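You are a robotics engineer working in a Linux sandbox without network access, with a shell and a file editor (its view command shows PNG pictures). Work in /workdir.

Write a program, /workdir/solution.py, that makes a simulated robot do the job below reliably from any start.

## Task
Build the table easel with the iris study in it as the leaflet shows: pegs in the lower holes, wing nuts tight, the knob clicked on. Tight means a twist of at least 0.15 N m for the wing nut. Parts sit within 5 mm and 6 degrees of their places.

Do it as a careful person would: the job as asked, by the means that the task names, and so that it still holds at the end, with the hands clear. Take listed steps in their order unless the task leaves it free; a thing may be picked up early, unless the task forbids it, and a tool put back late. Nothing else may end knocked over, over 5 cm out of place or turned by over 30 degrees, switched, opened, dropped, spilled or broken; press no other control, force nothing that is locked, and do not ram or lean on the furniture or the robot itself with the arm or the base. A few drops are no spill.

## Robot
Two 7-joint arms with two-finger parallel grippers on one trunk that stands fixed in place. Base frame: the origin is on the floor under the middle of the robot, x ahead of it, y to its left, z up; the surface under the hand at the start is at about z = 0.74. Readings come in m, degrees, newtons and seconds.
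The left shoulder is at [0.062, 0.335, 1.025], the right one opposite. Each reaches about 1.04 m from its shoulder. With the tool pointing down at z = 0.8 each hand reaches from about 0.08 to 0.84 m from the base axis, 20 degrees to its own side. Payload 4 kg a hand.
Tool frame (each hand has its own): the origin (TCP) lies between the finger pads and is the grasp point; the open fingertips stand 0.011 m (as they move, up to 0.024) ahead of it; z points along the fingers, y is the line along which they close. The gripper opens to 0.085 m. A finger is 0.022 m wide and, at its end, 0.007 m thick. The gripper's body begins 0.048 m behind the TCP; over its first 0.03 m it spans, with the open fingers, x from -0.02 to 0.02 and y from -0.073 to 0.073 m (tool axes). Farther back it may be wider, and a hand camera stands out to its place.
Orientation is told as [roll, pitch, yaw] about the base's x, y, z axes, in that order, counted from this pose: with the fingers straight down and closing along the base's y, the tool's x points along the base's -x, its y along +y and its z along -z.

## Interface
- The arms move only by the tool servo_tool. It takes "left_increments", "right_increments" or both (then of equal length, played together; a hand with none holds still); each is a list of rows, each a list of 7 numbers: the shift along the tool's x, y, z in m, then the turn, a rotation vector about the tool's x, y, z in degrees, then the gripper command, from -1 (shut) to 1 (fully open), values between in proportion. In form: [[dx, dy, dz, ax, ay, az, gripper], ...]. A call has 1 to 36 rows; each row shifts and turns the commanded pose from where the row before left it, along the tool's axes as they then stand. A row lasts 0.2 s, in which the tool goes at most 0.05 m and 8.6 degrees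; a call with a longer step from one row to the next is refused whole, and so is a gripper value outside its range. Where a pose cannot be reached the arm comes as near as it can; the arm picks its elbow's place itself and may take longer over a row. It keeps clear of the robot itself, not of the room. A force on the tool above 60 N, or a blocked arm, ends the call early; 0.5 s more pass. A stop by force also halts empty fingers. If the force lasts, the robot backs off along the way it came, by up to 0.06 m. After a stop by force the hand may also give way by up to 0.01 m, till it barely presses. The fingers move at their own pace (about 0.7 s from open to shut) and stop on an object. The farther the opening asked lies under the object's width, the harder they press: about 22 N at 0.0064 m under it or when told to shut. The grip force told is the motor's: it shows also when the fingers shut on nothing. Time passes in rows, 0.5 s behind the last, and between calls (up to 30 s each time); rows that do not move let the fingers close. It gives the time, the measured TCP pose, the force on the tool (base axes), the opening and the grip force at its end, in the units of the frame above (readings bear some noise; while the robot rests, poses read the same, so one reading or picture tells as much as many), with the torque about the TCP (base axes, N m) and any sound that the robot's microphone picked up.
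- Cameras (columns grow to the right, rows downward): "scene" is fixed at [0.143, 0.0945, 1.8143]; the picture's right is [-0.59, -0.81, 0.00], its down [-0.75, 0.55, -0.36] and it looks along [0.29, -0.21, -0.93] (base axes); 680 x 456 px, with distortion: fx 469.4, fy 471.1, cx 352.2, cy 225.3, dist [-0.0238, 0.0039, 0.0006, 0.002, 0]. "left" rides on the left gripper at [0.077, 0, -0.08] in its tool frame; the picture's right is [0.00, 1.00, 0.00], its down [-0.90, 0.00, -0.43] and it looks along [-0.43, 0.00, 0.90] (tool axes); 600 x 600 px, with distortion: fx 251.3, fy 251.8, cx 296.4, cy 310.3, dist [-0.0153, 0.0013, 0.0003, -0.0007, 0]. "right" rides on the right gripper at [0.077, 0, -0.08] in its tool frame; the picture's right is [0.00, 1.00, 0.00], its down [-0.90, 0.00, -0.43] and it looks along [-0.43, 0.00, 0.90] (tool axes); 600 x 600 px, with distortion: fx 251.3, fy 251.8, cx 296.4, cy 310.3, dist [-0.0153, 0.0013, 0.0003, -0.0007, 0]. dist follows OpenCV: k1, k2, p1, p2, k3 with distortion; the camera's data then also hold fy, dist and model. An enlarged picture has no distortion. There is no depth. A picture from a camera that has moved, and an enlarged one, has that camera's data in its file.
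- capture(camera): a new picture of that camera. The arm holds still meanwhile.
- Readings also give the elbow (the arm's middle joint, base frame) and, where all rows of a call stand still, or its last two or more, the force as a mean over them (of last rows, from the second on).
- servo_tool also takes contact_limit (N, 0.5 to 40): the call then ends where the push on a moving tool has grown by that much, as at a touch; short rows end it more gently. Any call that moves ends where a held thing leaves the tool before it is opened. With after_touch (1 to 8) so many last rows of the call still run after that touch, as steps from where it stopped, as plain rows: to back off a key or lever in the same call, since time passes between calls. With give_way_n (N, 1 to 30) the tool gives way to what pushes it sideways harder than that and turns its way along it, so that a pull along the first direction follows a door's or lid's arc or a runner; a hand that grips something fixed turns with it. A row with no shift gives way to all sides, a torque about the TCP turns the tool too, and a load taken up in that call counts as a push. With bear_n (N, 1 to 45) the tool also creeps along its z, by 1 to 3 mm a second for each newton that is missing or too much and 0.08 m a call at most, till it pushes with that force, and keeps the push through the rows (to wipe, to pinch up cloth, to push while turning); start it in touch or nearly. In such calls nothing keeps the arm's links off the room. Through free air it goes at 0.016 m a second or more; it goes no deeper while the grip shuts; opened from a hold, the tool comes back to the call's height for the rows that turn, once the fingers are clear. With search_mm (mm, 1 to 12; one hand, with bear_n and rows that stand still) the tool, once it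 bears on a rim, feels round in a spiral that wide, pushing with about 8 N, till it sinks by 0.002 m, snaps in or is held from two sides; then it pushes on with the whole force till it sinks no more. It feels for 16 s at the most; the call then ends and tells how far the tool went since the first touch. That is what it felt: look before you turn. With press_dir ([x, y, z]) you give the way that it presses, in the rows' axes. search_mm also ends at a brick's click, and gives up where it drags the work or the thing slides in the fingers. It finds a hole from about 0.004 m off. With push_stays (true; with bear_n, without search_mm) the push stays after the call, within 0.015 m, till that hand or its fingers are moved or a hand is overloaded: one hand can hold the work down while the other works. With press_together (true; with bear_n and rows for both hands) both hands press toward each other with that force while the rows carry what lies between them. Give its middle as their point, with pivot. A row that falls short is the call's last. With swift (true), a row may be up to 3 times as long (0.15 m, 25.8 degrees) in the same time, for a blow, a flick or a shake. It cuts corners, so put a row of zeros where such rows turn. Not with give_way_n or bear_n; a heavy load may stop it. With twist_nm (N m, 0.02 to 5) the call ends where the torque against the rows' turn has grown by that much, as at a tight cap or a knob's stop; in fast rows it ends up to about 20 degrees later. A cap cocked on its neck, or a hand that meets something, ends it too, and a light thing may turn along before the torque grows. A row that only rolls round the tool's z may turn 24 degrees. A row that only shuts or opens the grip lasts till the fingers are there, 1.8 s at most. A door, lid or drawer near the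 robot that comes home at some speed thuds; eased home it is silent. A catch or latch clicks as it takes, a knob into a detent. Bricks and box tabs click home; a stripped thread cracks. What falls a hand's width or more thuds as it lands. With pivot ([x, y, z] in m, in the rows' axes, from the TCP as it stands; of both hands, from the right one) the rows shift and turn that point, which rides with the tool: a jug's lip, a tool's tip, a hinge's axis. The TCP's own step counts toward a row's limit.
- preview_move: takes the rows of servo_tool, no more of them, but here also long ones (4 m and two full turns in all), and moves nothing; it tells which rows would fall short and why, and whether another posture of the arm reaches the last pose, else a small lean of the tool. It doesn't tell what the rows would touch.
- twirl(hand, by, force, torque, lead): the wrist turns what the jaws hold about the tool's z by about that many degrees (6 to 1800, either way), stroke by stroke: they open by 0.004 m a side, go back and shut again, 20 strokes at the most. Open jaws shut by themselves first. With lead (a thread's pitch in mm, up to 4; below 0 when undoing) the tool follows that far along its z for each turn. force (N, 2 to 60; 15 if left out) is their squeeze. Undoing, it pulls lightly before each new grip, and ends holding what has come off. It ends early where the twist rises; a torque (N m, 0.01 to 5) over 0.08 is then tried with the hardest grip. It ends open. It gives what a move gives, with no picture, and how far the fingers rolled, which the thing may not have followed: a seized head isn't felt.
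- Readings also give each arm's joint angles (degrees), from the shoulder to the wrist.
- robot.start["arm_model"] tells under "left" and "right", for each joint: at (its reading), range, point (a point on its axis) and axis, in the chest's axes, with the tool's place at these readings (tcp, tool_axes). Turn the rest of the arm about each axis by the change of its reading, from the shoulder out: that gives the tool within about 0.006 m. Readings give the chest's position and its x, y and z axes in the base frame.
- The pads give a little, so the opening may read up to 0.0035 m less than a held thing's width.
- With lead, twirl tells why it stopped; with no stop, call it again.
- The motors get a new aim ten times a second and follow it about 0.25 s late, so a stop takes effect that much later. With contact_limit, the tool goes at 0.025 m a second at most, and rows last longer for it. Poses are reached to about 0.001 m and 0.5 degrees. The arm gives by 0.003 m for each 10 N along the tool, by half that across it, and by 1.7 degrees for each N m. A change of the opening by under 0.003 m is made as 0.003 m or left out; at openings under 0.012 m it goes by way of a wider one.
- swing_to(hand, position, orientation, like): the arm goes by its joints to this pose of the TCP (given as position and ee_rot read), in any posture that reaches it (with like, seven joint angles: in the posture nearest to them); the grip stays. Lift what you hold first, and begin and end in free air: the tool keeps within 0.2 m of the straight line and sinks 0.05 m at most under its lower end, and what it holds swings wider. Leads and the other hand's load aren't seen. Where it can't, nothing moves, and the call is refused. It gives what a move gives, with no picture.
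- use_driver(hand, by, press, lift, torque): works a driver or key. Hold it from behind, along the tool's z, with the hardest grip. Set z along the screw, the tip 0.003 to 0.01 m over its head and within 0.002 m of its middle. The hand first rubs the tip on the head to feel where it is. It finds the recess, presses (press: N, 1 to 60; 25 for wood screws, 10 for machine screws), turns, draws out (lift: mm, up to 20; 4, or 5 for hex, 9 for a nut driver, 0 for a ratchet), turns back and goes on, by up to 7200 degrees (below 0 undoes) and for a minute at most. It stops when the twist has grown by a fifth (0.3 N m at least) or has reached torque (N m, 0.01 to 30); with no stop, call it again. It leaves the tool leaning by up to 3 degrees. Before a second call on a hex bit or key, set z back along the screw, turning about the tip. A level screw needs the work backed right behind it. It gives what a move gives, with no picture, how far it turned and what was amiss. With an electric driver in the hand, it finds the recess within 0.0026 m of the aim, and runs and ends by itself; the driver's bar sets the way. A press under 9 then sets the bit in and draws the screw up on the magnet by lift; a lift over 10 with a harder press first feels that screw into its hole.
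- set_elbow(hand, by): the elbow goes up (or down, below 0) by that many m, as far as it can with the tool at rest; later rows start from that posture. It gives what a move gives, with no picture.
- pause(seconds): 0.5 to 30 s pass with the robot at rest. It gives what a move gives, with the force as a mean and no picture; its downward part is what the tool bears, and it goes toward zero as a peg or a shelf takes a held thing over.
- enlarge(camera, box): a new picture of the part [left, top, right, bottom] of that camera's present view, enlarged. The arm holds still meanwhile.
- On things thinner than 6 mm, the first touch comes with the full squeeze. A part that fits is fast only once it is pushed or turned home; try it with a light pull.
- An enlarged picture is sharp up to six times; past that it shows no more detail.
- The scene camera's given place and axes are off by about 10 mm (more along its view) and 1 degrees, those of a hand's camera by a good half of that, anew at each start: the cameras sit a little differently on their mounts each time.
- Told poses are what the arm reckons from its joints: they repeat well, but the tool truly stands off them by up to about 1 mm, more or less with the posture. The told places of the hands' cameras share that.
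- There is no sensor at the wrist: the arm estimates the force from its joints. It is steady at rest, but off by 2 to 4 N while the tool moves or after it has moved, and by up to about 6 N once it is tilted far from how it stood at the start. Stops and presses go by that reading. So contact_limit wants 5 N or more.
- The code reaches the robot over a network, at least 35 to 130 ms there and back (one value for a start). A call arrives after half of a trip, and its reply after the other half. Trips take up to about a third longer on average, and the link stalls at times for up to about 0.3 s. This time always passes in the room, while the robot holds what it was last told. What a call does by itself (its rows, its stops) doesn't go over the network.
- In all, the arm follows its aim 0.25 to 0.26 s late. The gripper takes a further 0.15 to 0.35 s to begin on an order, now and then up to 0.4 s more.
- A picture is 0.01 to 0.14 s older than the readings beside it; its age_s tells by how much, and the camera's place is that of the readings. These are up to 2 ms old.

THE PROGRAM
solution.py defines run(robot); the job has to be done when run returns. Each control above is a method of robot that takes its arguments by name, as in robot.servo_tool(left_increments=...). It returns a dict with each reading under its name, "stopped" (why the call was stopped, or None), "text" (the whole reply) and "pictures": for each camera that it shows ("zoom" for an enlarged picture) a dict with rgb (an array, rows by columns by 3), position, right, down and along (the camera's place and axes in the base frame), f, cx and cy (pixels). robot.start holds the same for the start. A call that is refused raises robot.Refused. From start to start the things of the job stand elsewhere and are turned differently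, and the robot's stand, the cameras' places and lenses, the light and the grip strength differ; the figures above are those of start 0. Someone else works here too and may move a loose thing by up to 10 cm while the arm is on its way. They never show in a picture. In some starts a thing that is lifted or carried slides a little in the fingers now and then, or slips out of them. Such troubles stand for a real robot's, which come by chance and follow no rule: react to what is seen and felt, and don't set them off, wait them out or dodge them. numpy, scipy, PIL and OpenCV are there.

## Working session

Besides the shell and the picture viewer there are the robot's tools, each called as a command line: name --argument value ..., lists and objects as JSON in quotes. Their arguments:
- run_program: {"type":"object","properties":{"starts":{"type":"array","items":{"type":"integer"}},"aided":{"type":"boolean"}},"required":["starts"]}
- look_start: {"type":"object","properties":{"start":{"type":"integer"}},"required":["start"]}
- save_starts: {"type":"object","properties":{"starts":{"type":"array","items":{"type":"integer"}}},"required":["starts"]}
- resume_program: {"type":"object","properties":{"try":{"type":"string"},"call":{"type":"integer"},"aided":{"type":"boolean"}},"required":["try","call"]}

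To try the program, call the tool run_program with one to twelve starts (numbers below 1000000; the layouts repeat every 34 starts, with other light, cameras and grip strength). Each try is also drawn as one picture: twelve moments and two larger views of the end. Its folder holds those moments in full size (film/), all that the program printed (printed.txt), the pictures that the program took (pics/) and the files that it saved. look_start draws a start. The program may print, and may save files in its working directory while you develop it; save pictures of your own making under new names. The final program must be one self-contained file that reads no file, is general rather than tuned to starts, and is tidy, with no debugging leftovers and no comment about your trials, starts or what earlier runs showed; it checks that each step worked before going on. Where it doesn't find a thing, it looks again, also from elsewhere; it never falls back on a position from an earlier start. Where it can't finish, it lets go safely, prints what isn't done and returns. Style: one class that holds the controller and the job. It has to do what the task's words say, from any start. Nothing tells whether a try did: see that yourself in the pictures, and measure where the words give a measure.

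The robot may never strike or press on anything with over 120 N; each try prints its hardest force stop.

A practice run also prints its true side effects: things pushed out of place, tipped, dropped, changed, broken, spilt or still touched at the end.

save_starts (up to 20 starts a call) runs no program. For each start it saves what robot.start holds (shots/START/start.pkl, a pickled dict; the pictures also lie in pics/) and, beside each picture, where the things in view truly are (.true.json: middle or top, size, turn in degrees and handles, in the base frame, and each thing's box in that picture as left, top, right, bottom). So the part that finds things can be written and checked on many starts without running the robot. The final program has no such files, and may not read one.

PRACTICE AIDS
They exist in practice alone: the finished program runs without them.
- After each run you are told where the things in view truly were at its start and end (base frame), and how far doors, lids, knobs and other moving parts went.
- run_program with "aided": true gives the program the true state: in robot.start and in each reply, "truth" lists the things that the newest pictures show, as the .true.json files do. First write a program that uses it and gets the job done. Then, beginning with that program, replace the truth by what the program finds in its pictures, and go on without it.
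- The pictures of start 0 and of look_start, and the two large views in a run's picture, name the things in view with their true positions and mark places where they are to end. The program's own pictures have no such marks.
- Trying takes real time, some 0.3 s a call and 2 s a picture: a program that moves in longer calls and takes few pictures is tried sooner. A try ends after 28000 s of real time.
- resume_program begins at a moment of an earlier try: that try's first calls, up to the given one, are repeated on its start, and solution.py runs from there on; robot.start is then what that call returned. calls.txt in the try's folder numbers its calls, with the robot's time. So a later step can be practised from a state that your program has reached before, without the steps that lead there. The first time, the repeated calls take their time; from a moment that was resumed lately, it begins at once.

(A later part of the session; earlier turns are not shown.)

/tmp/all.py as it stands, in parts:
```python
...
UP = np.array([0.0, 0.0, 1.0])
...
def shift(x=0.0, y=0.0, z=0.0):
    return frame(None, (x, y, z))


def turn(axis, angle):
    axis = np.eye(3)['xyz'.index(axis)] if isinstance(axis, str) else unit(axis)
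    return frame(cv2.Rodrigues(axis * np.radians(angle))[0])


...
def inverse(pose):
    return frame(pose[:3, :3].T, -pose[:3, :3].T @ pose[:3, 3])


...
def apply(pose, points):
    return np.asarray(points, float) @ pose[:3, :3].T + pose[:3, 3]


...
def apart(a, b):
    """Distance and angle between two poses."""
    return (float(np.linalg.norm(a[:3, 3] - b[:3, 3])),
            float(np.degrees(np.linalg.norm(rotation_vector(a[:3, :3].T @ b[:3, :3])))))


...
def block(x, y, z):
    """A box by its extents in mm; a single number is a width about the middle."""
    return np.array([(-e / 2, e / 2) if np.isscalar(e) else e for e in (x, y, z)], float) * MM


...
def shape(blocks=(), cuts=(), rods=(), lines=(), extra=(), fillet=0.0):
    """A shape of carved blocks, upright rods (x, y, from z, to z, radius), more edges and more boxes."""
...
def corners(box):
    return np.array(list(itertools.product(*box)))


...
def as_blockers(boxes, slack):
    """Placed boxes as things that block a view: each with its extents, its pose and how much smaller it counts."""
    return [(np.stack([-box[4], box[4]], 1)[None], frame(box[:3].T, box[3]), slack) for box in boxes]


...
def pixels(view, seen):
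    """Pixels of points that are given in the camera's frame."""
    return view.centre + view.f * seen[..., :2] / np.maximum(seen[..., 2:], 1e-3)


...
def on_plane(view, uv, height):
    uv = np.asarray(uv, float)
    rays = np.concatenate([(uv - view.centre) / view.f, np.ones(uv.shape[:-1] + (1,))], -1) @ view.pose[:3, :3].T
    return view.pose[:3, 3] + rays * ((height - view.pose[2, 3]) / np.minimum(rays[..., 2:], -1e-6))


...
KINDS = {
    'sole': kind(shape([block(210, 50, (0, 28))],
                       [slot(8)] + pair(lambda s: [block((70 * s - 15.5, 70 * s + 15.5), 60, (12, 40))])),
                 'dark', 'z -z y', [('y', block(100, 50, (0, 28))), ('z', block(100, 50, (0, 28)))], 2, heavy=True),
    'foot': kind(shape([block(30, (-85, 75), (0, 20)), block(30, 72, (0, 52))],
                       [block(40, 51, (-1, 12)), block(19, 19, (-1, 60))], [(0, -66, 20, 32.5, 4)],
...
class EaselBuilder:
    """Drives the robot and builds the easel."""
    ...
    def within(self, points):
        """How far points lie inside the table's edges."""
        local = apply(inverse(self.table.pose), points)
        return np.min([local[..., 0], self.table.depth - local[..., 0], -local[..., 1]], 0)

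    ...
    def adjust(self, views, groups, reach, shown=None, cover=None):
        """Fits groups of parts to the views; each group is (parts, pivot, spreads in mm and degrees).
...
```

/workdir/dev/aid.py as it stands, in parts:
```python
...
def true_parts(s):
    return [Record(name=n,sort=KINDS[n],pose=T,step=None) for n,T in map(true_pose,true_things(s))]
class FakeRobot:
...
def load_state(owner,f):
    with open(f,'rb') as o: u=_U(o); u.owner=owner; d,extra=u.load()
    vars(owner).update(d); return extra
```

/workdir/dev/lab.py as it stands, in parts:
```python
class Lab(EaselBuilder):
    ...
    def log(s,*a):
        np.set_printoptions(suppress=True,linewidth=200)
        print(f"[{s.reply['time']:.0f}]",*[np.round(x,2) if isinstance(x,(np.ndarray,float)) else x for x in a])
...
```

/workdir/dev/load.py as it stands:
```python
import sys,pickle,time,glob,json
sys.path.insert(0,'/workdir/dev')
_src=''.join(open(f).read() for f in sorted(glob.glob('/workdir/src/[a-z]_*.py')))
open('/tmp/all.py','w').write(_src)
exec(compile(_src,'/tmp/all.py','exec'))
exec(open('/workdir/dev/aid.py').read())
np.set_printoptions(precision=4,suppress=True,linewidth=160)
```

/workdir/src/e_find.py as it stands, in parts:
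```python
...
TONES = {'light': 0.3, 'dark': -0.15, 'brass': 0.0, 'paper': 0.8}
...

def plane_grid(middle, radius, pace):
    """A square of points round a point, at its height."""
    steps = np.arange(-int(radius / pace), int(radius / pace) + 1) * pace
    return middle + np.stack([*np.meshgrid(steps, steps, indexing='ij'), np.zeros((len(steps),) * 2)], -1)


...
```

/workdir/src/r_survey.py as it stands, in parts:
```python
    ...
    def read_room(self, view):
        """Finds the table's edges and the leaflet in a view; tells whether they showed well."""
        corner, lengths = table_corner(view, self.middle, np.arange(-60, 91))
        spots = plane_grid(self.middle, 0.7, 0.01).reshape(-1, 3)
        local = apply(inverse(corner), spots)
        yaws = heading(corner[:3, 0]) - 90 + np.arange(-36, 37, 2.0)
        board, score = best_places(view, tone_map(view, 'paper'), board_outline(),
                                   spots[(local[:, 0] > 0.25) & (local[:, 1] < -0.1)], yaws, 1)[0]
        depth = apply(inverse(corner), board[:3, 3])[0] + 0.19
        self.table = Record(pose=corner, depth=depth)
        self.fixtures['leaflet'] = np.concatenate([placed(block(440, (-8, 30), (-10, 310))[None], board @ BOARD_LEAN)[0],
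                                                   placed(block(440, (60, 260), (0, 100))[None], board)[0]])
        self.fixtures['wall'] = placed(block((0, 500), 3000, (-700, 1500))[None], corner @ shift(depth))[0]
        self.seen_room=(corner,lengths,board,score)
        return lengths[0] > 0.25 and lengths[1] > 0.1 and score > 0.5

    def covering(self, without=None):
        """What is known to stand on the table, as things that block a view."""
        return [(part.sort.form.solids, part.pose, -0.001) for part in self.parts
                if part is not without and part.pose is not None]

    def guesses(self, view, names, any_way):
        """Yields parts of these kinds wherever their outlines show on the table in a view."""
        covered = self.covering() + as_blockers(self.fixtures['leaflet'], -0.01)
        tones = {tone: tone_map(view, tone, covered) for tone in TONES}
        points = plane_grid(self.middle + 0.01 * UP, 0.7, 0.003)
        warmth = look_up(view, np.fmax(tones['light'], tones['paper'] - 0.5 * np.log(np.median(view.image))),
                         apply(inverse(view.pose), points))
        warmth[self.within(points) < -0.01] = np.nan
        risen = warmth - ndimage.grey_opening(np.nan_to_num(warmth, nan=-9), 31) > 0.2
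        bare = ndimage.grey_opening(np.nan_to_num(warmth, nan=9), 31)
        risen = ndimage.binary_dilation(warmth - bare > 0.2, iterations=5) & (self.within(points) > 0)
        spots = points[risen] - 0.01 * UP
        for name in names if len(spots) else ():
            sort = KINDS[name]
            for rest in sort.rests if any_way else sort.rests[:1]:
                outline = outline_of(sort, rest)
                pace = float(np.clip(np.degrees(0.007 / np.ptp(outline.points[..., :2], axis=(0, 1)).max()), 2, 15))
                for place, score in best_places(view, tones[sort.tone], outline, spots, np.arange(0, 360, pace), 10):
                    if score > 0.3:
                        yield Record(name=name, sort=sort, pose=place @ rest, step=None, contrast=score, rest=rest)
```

View /tmp/m.png

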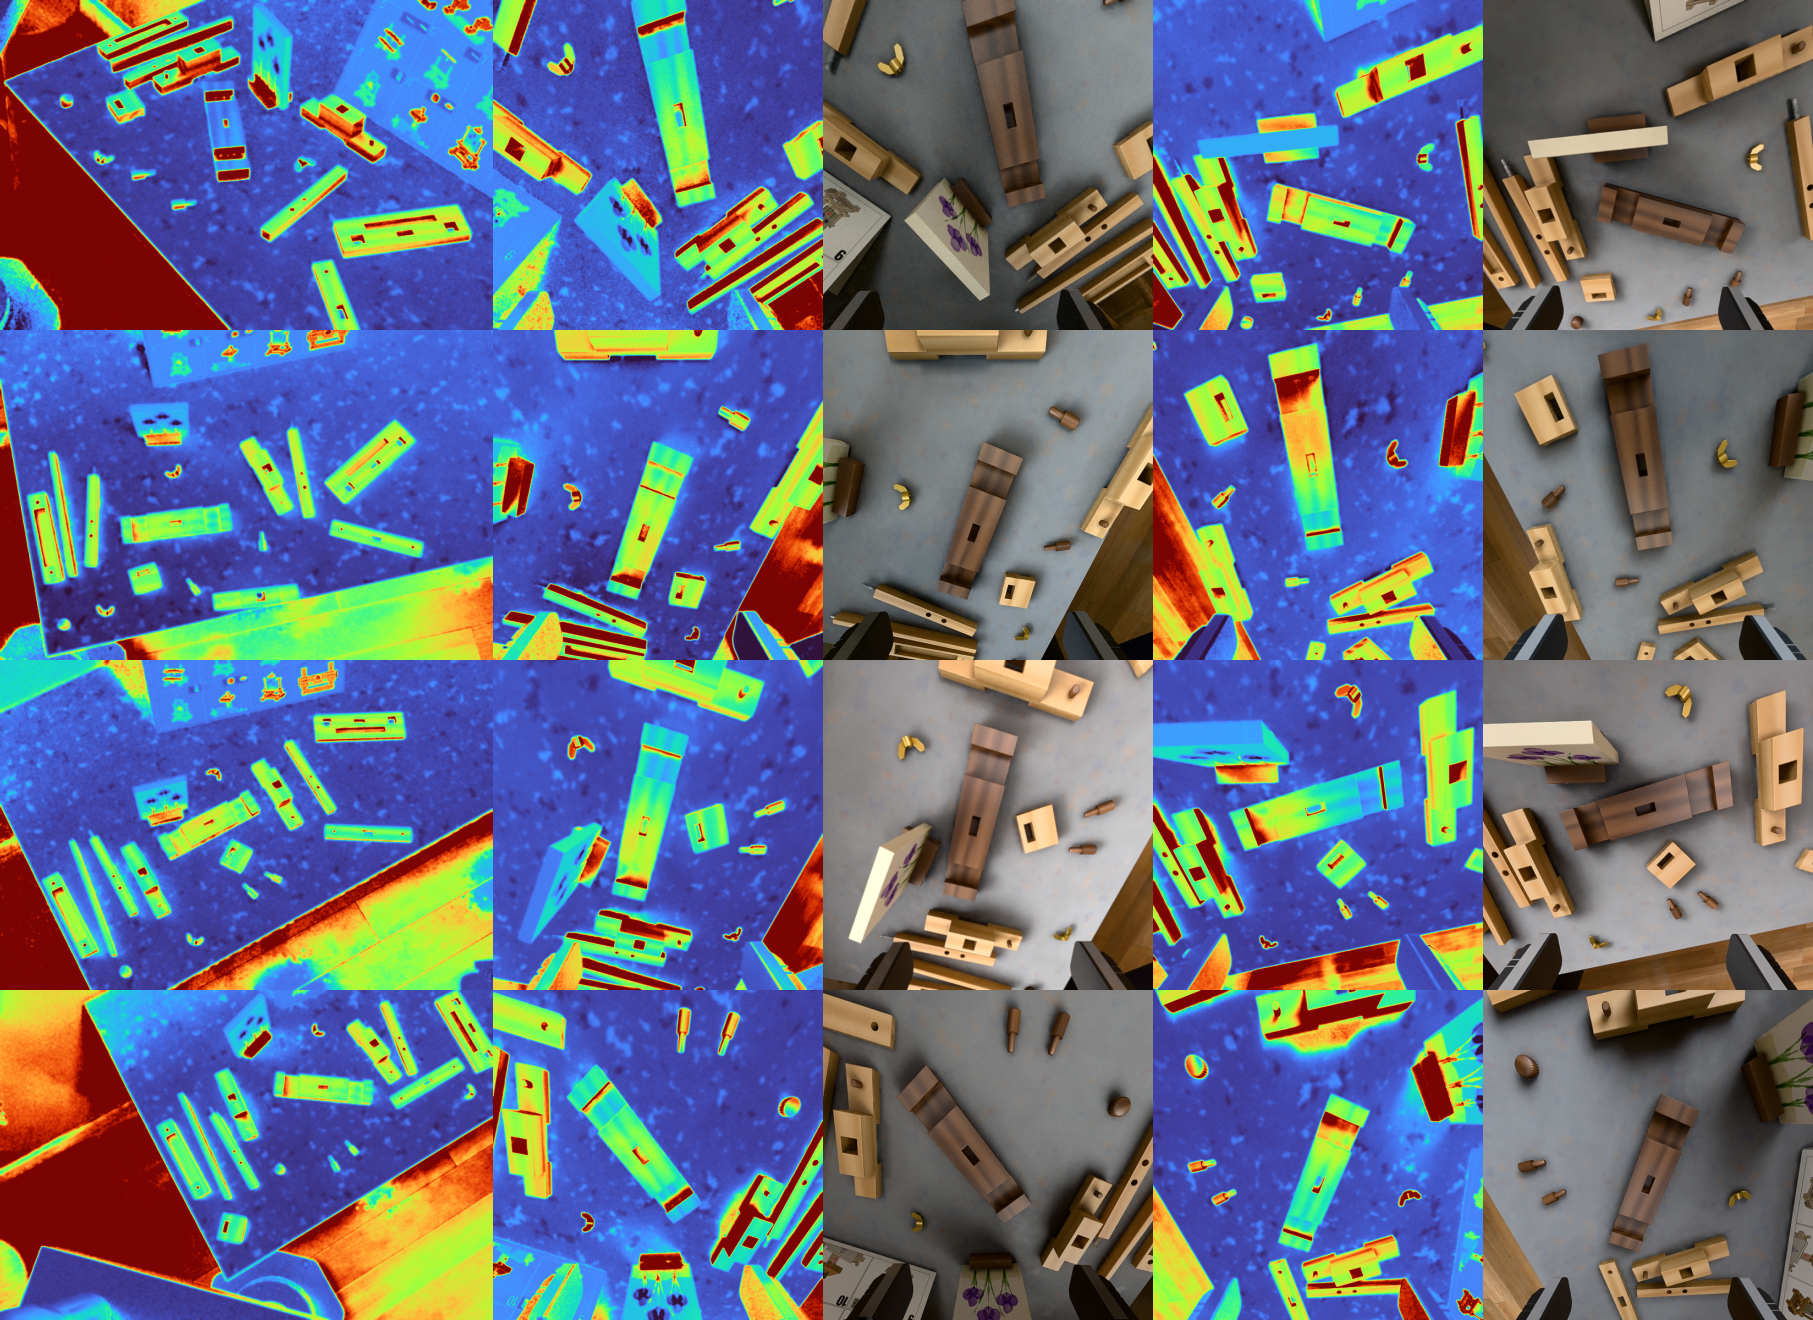

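```bash
cd /workdir; python3 - <<'E'
s=open('src/e_find.py').read()
i=s.index('TONES ='); j=s.index('def plane_grid')
s=s[:i]+'''TONES = {'light': 0.15, 'dark': -0.3, 'brass': 0.0, 'paper': 0.8}
BOARD = shape([block(420, (0, 3), (0, 297))])
BOARD_LEAN = turn('x', -30)


def silhouette(view, things):
    """The pixels that the things, each (boxes, pose, slack), cover."""
    mask = np.zeros(view.size[::-1], np.uint8)
    for boxes, pose, slack in things:
        for box in boxes:
            seen = apply(inverse(view.pose) @ pose, corners(np.linspace(box[:, 0] + slack, box[:, 1] - slack, 4, axis=1)))
            uv = np.clip(pixels(view, seen[seen[:, 2] > 0.01]), -1e4, 1e4)
            if len(uv) > 2:
                cv2.fillConvexPoly(mask, cv2.convexHull(uv.round().astype(np.int32)), 1)
    return mask > 0


def tone_map(view, tone, covered=()):
    """How much each pixel looks like this stuff rather than the grey table: its warmth and a share of its brightness."""
    image = cv2.GaussianBlur(view.image.astype(np.float32), (0, 0), 0.7) + 8
    tones = np.log(image[..., 0] / image[..., 2]) + TONES[tone] * np.log(image.mean(2))
    return np.where(silhouette(view, [*view.blockers, *covered]), np.nan, tones)


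def foreground(view, tone, covered, height):
    """From 0 where a pixel shows the bare table to 1 where it shows such stuff; NaN where it is covered."""
    tones = tone_map(view, tone, covered)
    width = int(0.1 * view.f / np.linalg.norm(on_plane(view, view.centre, height) - view.pose[:3, 3])) + 9
    smooth = cv2.medianBlur(np.nan_to_num(tones, nan=9), 5)
    bare = np.minimum(ndimage.grey_opening(smooth, width), np.percentile(smooth, 15) + 0.3)
    return np.clip((tones - bare - 0.12) / 0.28, 0, 1)


def look_up(view, image, seen):
    """The image's values at points that are given in the camera's frame; NaN outside of it."""
    uv = pixels(view, seen).astype(np.float32).reshape(-1, 2)
    rows = np.resize(uv, (len(uv) // 1000 + 1, 1000, 2))
    values = cv2.remap(np.asarray(image, np.float32), rows, None, cv2.INTER_NEAREST, borderValue=np.nan)
    return values.ravel()[:len(uv)].reshape(seen.shape[:-1])


def probes(points, sides):
    """Sets of two points on a thing and two beside it, in an order that goes round its sides; each side weighs alike."""
    sides = np.array(sides)
    counts = np.bincount(sides)[sides]
    rank = np.array([(sides[:i] == side).sum() for i, side in enumerate(sides)])
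    order = np.argsort(rank, kind='stable')
    return Record(points=np.array(points)[order], weights=1 / counts[order] / len(set(sides)))


def outline_of(sort, rest):
    """The probes round a part that lies in this way."""
    boxes = np.sort([apply(rest, box.T).T for box in sort.form.hull], 2)
    boxes = boxes[np.ptp(boxes[:, :2], axis=2).min(1) > 0.0061]
    inset = 0.002 if np.ptp(sort.form.bounds, axis=1).max() < 0.04 else 0.003
    points, sides = [], []
    for (side, (axis, end)), box in itertools.product(enumerate(itertools.product((0, 1), (0, 1))), boxes):
        count = int(np.ptp(box[1 - axis]) / 0.022) + 2
        for share in 0.5 + ((0.25 + 0.618 * np.arange(count)) % 1 - 0.5) * (1 - 1 / count):
            rim, out = np.zeros(2), np.eye(2)[axis] * (2 * end - 1)
            rim[axis], rim[1 - axis] = box[axis, end], box[1 - axis, 0] + share * np.ptp(box[1 - axis])
            inner, outer = rim - inset * out, rim + 0.0035 * out
            under, beside = (boxes[((p > boxes[:, :2, 0] - 0.001) & (p < boxes[:, :2, 1] + 0.001)).all(1)]
                             for p in (inner, outer))
            if not len(beside):
                low, top = under[:, 2, 0].min(), under[:, 2, 1].max()
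                points.append([(*inner, top - 0.002), (*inner, low + 0.004), (*outer, top), (*outer, low)])
                sides.append(side)
    return probes(points, sides)


def board_outline():
    """The probes round the leaflet."""
    points, sides = [], []
    for side, out in enumerate(np.array([(0, 0, -1), (-1, 0, 0), (1, 0, 0), (0, 0, 1)])):
        for share in (np.arange(9) * 0.618 + 0.5) % 1 * 1.8 - 0.9:
            rim = BOARD.middle + (out + share * out[::-1]) * np.ptp(BOARD.bounds, axis=1) / 2
            points.append(apply(BOARD_LEAN, rim + np.array([[-0.012], [-0.012], [0.014], [0.014]]) * out))
            sides.append(side)
    return probes(points, sides)


def contrasts(values):
    """How well each probe stands out, up to 1; NaN where it is out of sight."""
    inner = np.fmin(values[..., 0], values[..., 1])
    return np.clip(inner - np.fmin(values[..., 2], values[..., 3]), -0.5, 1)


def stands_out(view, stuff, outline, pose):
    """How well a thing's outline shows in a map of its stuff, and the share of it that is in sight."""
    found = contrasts(look_up(view, stuff, apply(inverse(view.pose) @ pose, outline.points)))
    sight = outline.weights @ np.isfinite(found)
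    return float(outline.weights @ np.nan_to_num(found) / max(sight, 1e-6)), float(sight)


def best_places(view, stuff, outline, spots, yaws, count):
    """The poses, at the spots and headings, in which a thing's outline shows best in a map of its stuff, with scores."""
    to_camera = inverse(view.pose)
    turns = np.array([turn('z', yaw) for yaw in yaws])
    offsets = np.einsum('ij,njk,pqk->pnqi', to_camera[:3, :3], turns[:, :3, :3], outline.points).astype(np.float32)
    origins = apply(to_camera, spots).astype(np.float32)
    filled = sum(np.nan_to_num(look_up(view, stuff, origins[:, None] + offset[:, 0]), nan=0.6) for offset in offsets[:6])
    spot, yaw = np.divmod(np.argsort(-filled, None)[:max(filled.size // 6, 5000)], len(yaws))
    scores = np.zeros(len(spot))
    for k, (offset, weight) in enumerate(zip(offsets, outline.weights)):
        scores += weight * np.nan_to_num(contrasts(look_up(view, stuff, origins[spot, None] + offset[yaw])))
        if k % 4 == 3 or k == len(offsets) - 1:
            best = np.argsort(-scores)[:max(len(scores) // 5, 3000)]
            spot, yaw, scores = spot[best], yaw[best], scores[best]
    places = []
    while len(scores) and len(places) < count:
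        turned = (yaws[yaw] - yaws[yaw[0]] + 180) % 360 - 180
        near = (np.linalg.norm(spots[spot] - spots[spot[0]], axis=1) < 0.015) & (np.abs(turned) < 40)
        good = near & (scores > scores[0] - 0.03)
        places.append((shift(*spots[spot[good]].mean(0)) @ turn('z', yaws[yaw[0]] + turned[good].mean()), float(scores[0])))
        spot, yaw, scores = spot[~near], yaw[~near], scores[~near]
    return places


'''+s[j:]
open('src/e_find.py','w').write(s)
s=open('src/r_survey.py').read()
s=s.replace("tone_map(view, 'paper'), board_outline()","tone_map(view, 'paper') / 0.25, board_outline()")
i=s.index('    def guesses')
s=s[:i]+'''    def guesses(self, view, names, any_way):
        """Yields parts of these kinds wherever their outlines show on the table in a view."""
        covered = self.covering() + as_blockers(self.fixtures['leaflet'], -0.01)
        stuffs = {tone: foreground(view, tone, covered, self.height) for tone in {KINDS[name].tone for name in names}}
        points = plane_grid(self.middle, 0.75, 0.003)
        for name in names:
            sort, stuff = KINDS[name], stuffs[KINDS[name].tone]
            for rest in sort.rests if any_way else sort.rests[:1]:
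                outline = outline_of(sort, rest)
                length = np.ptp(outline.points[..., :2], axis=(0, 1)).max()
                tops = apply(inverse(view.pose), points + outline.points[:, 0, 2].mean() * UP)
                spots = points[ndimage.binary_dilation(look_up(view, stuff, tops) > 0.4, iterations=3)
                               & (self.within(points) > 0)]
                flips = (0, 180) if length > 0.05 else (0,)
                yaws = np.arange(0, 360 / len(flips), np.clip(np.degrees(0.007 / length), 2, 15))
                for place, score in best_places(view, stuff, outline, spots, yaws, 8) if len(spots) else ():
                    for flip in flips if score > 0.3 else ():
                        yield Record(name=name, sort=sort, pose=place @ turn('z', flip) @ rest, step=None, rest=rest,
                                     stuff=stuff, outline=outline)
'''
open('src/r_survey.py','w').write(s)
E
cat > /tmp/f.py <<'E'
exec(open('/workdir/dev/load.py').read())
import sys
def label(g,T):
    best=(9,0)
    for t in T:
        if t.name==g.name:
            d=np.linalg.norm(apply(t.pose,t.sort.form.middle)-apply(g.pose,g.sort.form.middle))
            a=min(apart(t.pose@k,g.pose)[1] for k in t.sort.alike)
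            best=min(best,(d,a))
    return best
for n in map(int,sys.argv[1].split(',')):
    s=EaselBuilder(FakeRobot(n)); views=load_state(s,f'/workdir/runs/039_start{n}/survey.pkl'); T=true_parts(n)
    for vi in map(int,sys.argv[2].split(',')):
        v=views[vi]; t=time.time()
        G=list(s.guesses(v,list(KINDS),False)); t1=time.time()
        rows=[]
        for g in G:
            r=s.adjust([v],[([g],shift(*apply(g.pose,g.sort.form.middle)),(3,3,0,0,0,3+12*(g.name in('peg','nut','clamp'))))],.005); g.pose=r.poses[id(g)]
            c,sight=stands_out(v,g.stuff,g.outline,g.pose@inverse(g.rest))
            d,a=label(g,T); rows.append((g.name,r.share,r.count,c,d,a,sight))
        print(n,vi,len(G),round(t1-t,1),round(time.time()-t1,1))
        for k in KINDS: print('  ',k,' '.join([f"{'*' if d<.045 and a<20 else '~' if d<.045 else ''}{sh:.2f}/{c}/{ct:.2f}/{si:.1f}" for nm,sh,c,ct,d,a,si in sorted(rows,key=lambda r:-r[1]-r[3]) if nm==k][:6]))
E
python3 /tmp/f.py 33,1 1,2
```

```text
33 1 168 3.9 1.2
   sole *0.43/153/0.35/1.0 *0.42/154/0.27/1.0 0.33/135/0.24/1.0 0.15/137/0.42/1.0 0.20/128/0.36/1.0 0.31/135/0.22/1.0
   foot 0.86/109/0.67/1.0 0.38/110/0.61/1.0 ~0.27/110/0.61/1.0 0.30/113/0.57/1.0 0.41/107/0.44/1.0 0.38/106/0.46/1.0
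   upright ~0.89/70/0.92/0.7 *0.80/66/0.56/0.7 0.58/85/0.65/1.0 0.54/85/0.59/1.0 0.34/85/0.68/1.0 0.56/86/0.38/1.0
   peg *0.59/17/0.97/1.0 *0.56/18/0.84/1.0 0.36/14/0.84/1.0 0.47/15/0.72/1.0 0.43/14/0.74/1.0 0.33/15/0.82/1.0
   trough 0.91/127/0.49/1.0 0.92/126/0.41/1.0 0.49/106/0.68/0.7 0.48/108/0.63/0.7 0.32/126/0.58/1.0 0.40/131/0.44/1.0
   ledge 0.36/138/0.49/1.0 0.34/137/0.49/1.0 0.39/173/0.44/1.0 0.41/149/0.36/1.0 0.33/163/0.41/1.0 0.33/163/0.40/1.0
   rail 0.65/82/0.60/0.7 0.63/81/0.59/0.7 0.53/87/0.55/1.0 0.53/87/0.49/1.0 0.40/89/0.60/1.0 0.42/90/0.54/1.0
   nut 0.82/22/0.88/1.0 *0.68/22/0.53/1.0 0.52/21/0.59/1.0 0.30/20/0.56/1.0 0.35/23/0.50/1.0 ~0.30/23/0.53/1.0
   mast 0.91/103/0.78/1.0 0.84/104/0.36/1.0 0.47/51/0.71/1.0 ~0.43/101/0.62/1.0 0.42/106/0.61/1.0 0.48/98/0.56/1.0
   study 0.64/85/0.52/1.0 0.61/85/0.46/1.0 0.19/77/0.59/1.0 0.19/77/0.59/1.0 0.13/98/0.58/1.0 0.17/89/0.54/1.0
   clamp 0.87/52/0.93/1.0 0.52/52/0.87/1.0 0.71/55/0.57/1.0 0.61/56/0.59/1.0 0.35/51/0.75/1.0 ~0.33/51/0.71/1.0
   knob 0.50/14/0.86/1.0 0.50/14/0.81/1.0 0.54/13/0.75/1.0 0.46/13/0.78/1.0 0.31/16/0.89/1.0 0.31/16/0.81/1.0
33 2 168 4.2 1.1
   sole 0.34/158/0.74/1.0 0.33/157/0.69/1.0 0.29/157/0.74/1.0 0.29/156/0.69/1.0 *0.45/131/0.42/1.0 *0.37/131/0.40/1.0
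   foot 0.83/93/0.65/1.0 *0.86/100/0.44/1.0 *0.59/94/0.60/1.0 0.61/92/0.55/1.0 0.36/118/0.74/1.0 0.39/83/0.70/0.7
   upright ~0.83/84/0.97/1.0 0.73/70/0.50/1.0 *0.70/84/0.50/1.0 0.50/72/0.60/1.0 0.42/73/0.63/1.0 0.51/96/0.50/1.0
   peg 0.42/12/0.86/1.0 0.46/13/0.82/1.0 0.47/15/0.73/1.0 0.47/15/0.68/1.0 0.36/14/0.78/1.0 0.42/12/0.65/1.0
   trough 0.89/108/0.55/1.0 0.61/90/0.76/0.6 0.84/107/0.50/1.0 0.60/89/0.73/0.6 0.49/121/0.68/1.0 0.50/121/0.62/1.0
   ledge *0.93/183/0.98/1.0 ~0.72/182/1.00/1.0 ~0.61/184/0.50/1.0 *0.52/184/0.50/1.0 0.34/117/0.50/1.0 0.38/117/0.44/1.0
   rail *0.91/64/1.00/0.6 *0.88/64/0.96/0.6 0.40/84/0.70/1.0 0.58/74/0.51/1.0 0.37/84/0.68/1.0 0.52/77/0.52/1.0
   nut 0.56/18/0.59/1.0 0.40/20/0.63/1.0 0.44/16/0.55/1.0 0.26/19/0.56/1.0 0.38/16/0.44/1.0 ~0.32/19/0.49/1.0
   mast 0.89/88/0.77/1.0 0.84/88/0.51/1.0 0.51/89/0.56/1.0 0.48/44/0.58/1.0 ~0.39/94/0.58/1.0 0.44/41/0.49/1.0
   study 0.65/72/0.47/1.0 0.65/72/0.47/1.0 0.33/75/0.51/1.0 0.30/82/0.52/1.0 0.28/82/0.54/1.0 0.30/82/0.46/1.0
   clamp 0.75/44/0.97/1.0 0.55/42/0.83/1.0 0.74/47/0.53/1.0 0.44/43/0.75/1.0 ~0.41/44/0.74/1.0 0.57/46/0.50/1.0
   knob 0.75/12/0.80/1.0 0.58/12/0.78/1.0 0.55/11/0.82/1.0 0.50/12/0.86/1.0 0.33/12/0.84/1.0 0.27/11/0.81/1.0
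1 1 168 2.8 1.1
   sole *0.81/118/0.72/1.0 *0.81/118/0.67/1.0 0.44/114/0.43/1.0 0.43/114/0.38/1.0 *0.41/118/0.31/1.0 0.29/93/0.39/0.7
   foot *0.74/85/1.00/1.0 *0.80/66/0.87/1.0 ~0.69/68/0.87/1.0 ~0.49/86/0.94/1.0 0.44/87/0.62/1.0 0.39/87/0.66/1.0
   upright 0.56/71/1.00/1.0 0.54/72/0.71/1.0 0.60/72/0.62/1.0 ~0.54/71/0.62/1.0 ~0.61/70/0.43/1.0 *0.53/70/0.48/1.0
   peg *0.73/11/0.86/1.0 *0.67/12/0.90/1.0 0.30/10/0.62/1.0 0.27/11/0.57/1.0 0.27/11/0.48/1.0 0.27/11/0.47/1.0
   trough *0.72/113/0.89/1.0 *0.72/114/0.89/1.0 0.54/85/0.68/1.0 0.55/85/0.60/1.0 0.59/81/0.54/1.0 0.59/82/0.53/1.0
   ledge 0.57/143/0.45/1.0 0.52/143/0.45/1.0 0.52/143/0.45/1.0 0.52/143/0.43/1.0 0.55/149/0.35/1.0 0.44/149/0.42/1.0
   rail 0.67/79/0.78/1.0 0.61/79/0.73/1.0 0.70/56/0.58/1.0 0.67/57/0.57/1.0 0.67/58/0.55/1.0 0.65/60/0.57/1.0
   nut *0.81/16/0.87/1.0 *0.80/15/0.81/1.0 0.47/15/0.49/1.0 0.44/16/0.50/1.0 0.44/16/0.44/1.0 0.50/16/0.37/1.0
   mast ~0.83/84/0.73/1.0 *0.84/83/0.43/1.0 ~0.49/84/0.57/1.0 0.32/84/0.55/1.0 0.17/84/0.54/1.0 0.07/82/0.57/1.0
   study ~0.80/45/0.71/1.0 *0.82/45/0.65/1.0 0.47/30/0.65/1.0 0.44/50/0.64/1.0 0.60/50/0.47/1.0 0.62/50/0.45/1.0
   clamp *0.98/43/0.98/1.0 ~0.71/42/0.98/1.0 0.74/43/0.72/1.0 0.71/42/0.71/1.0 0.65/43/0.69/1.0 0.64/42/0.67/1.0
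   knob *1.00/11/0.90/1.0 *0.91/11/0.91/1.0 *0.82/11/0.72/1.0 0.50/10/0.69/1.0 0.27/11/0.69/1.0 0.27/11/0.65/1.0
1 2 168 3.3 1.1
   sole *0.80/120/0.69/1.0 *0.78/120/0.68/1.0 0.44/98/0.49/1.0 0.45/97/0.46/1.0 0.40/100/0.47/1.0 0.41/100/0.44/1.0
   foot *0.78/86/1.00/1.0 *0.82/68/0.89/1.0 ~0.67/69/0.89/1.0 ~0.46/87/0.94/1.0 0.58/66/0.50/1.0 0.45/66/0.52/1.0
   upright 0.57/72/0.96/1.0 0.56/73/0.94/1.0 0.51/73/0.68/1.0 ~0.49/72/0.64/1.0 0.39/74/0.68/1.0 0.46/72/0.58/1.0
   peg *0.75/12/0.90/1.0 *0.64/11/0.87/1.0 0.42/12/0.63/1.0 0.17/12/0.78/1.0 0.36/11/0.59/1.0 0.33/12/0.57/1.0
   trough *0.70/116/0.94/1.0 *0.71/116/0.93/1.0 0.57/113/0.75/1.0 0.55/113/0.74/1.0 0.60/86/0.63/1.0 0.61/83/0.62/1.0
   ledge *0.83/111/1.00/1.0 ~0.65/117/1.00/1.0 0.46/122/0.57/1.0 *0.50/110/0.51/1.0 0.55/115/0.46/1.0 ~0.48/116/0.53/1.0
   rail *0.78/78/1.00/1.0 *0.77/78/1.00/1.0 0.70/80/0.77/1.0 0.70/80/0.71/1.0 0.67/57/0.60/1.0 0.66/59/0.58/1.0
   nut *0.88/16/0.82/1.0 *0.88/16/0.81/1.0 0.47/15/0.45/1.0 0.38/16/0.51/1.0 0.35/17/0.48/1.0 0.24/17/0.52/1.0
   mast ~0.94/85/0.73/1.0 *0.91/85/0.42/1.0 0.55/53/0.71/1.0 ~0.53/85/0.57/1.0 0.36/78/0.56/1.0 0.32/79/0.54/1.0
   study ~0.80/46/0.72/1.0 *0.83/46/0.64/1.0 0.41/51/0.66/1.0 0.43/51/0.60/1.0 0.44/27/0.57/1.0 0.43/42/0.54/1.0
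   clamp *0.98/44/0.99/1.0 ~0.79/43/0.99/1.0 0.66/44/0.72/1.0 0.65/43/0.72/1.0 0.63/43/0.72/1.0 0.57/44/0.72/1.0
   knob *0.91/11/0.84/1.0 *0.73/11/0.79/1.0 0.36/11/0.59/1.0 0.36/11/0.59/1.0 0.27/11/0.63/1.0 0.27/11/0.58/1.0
```

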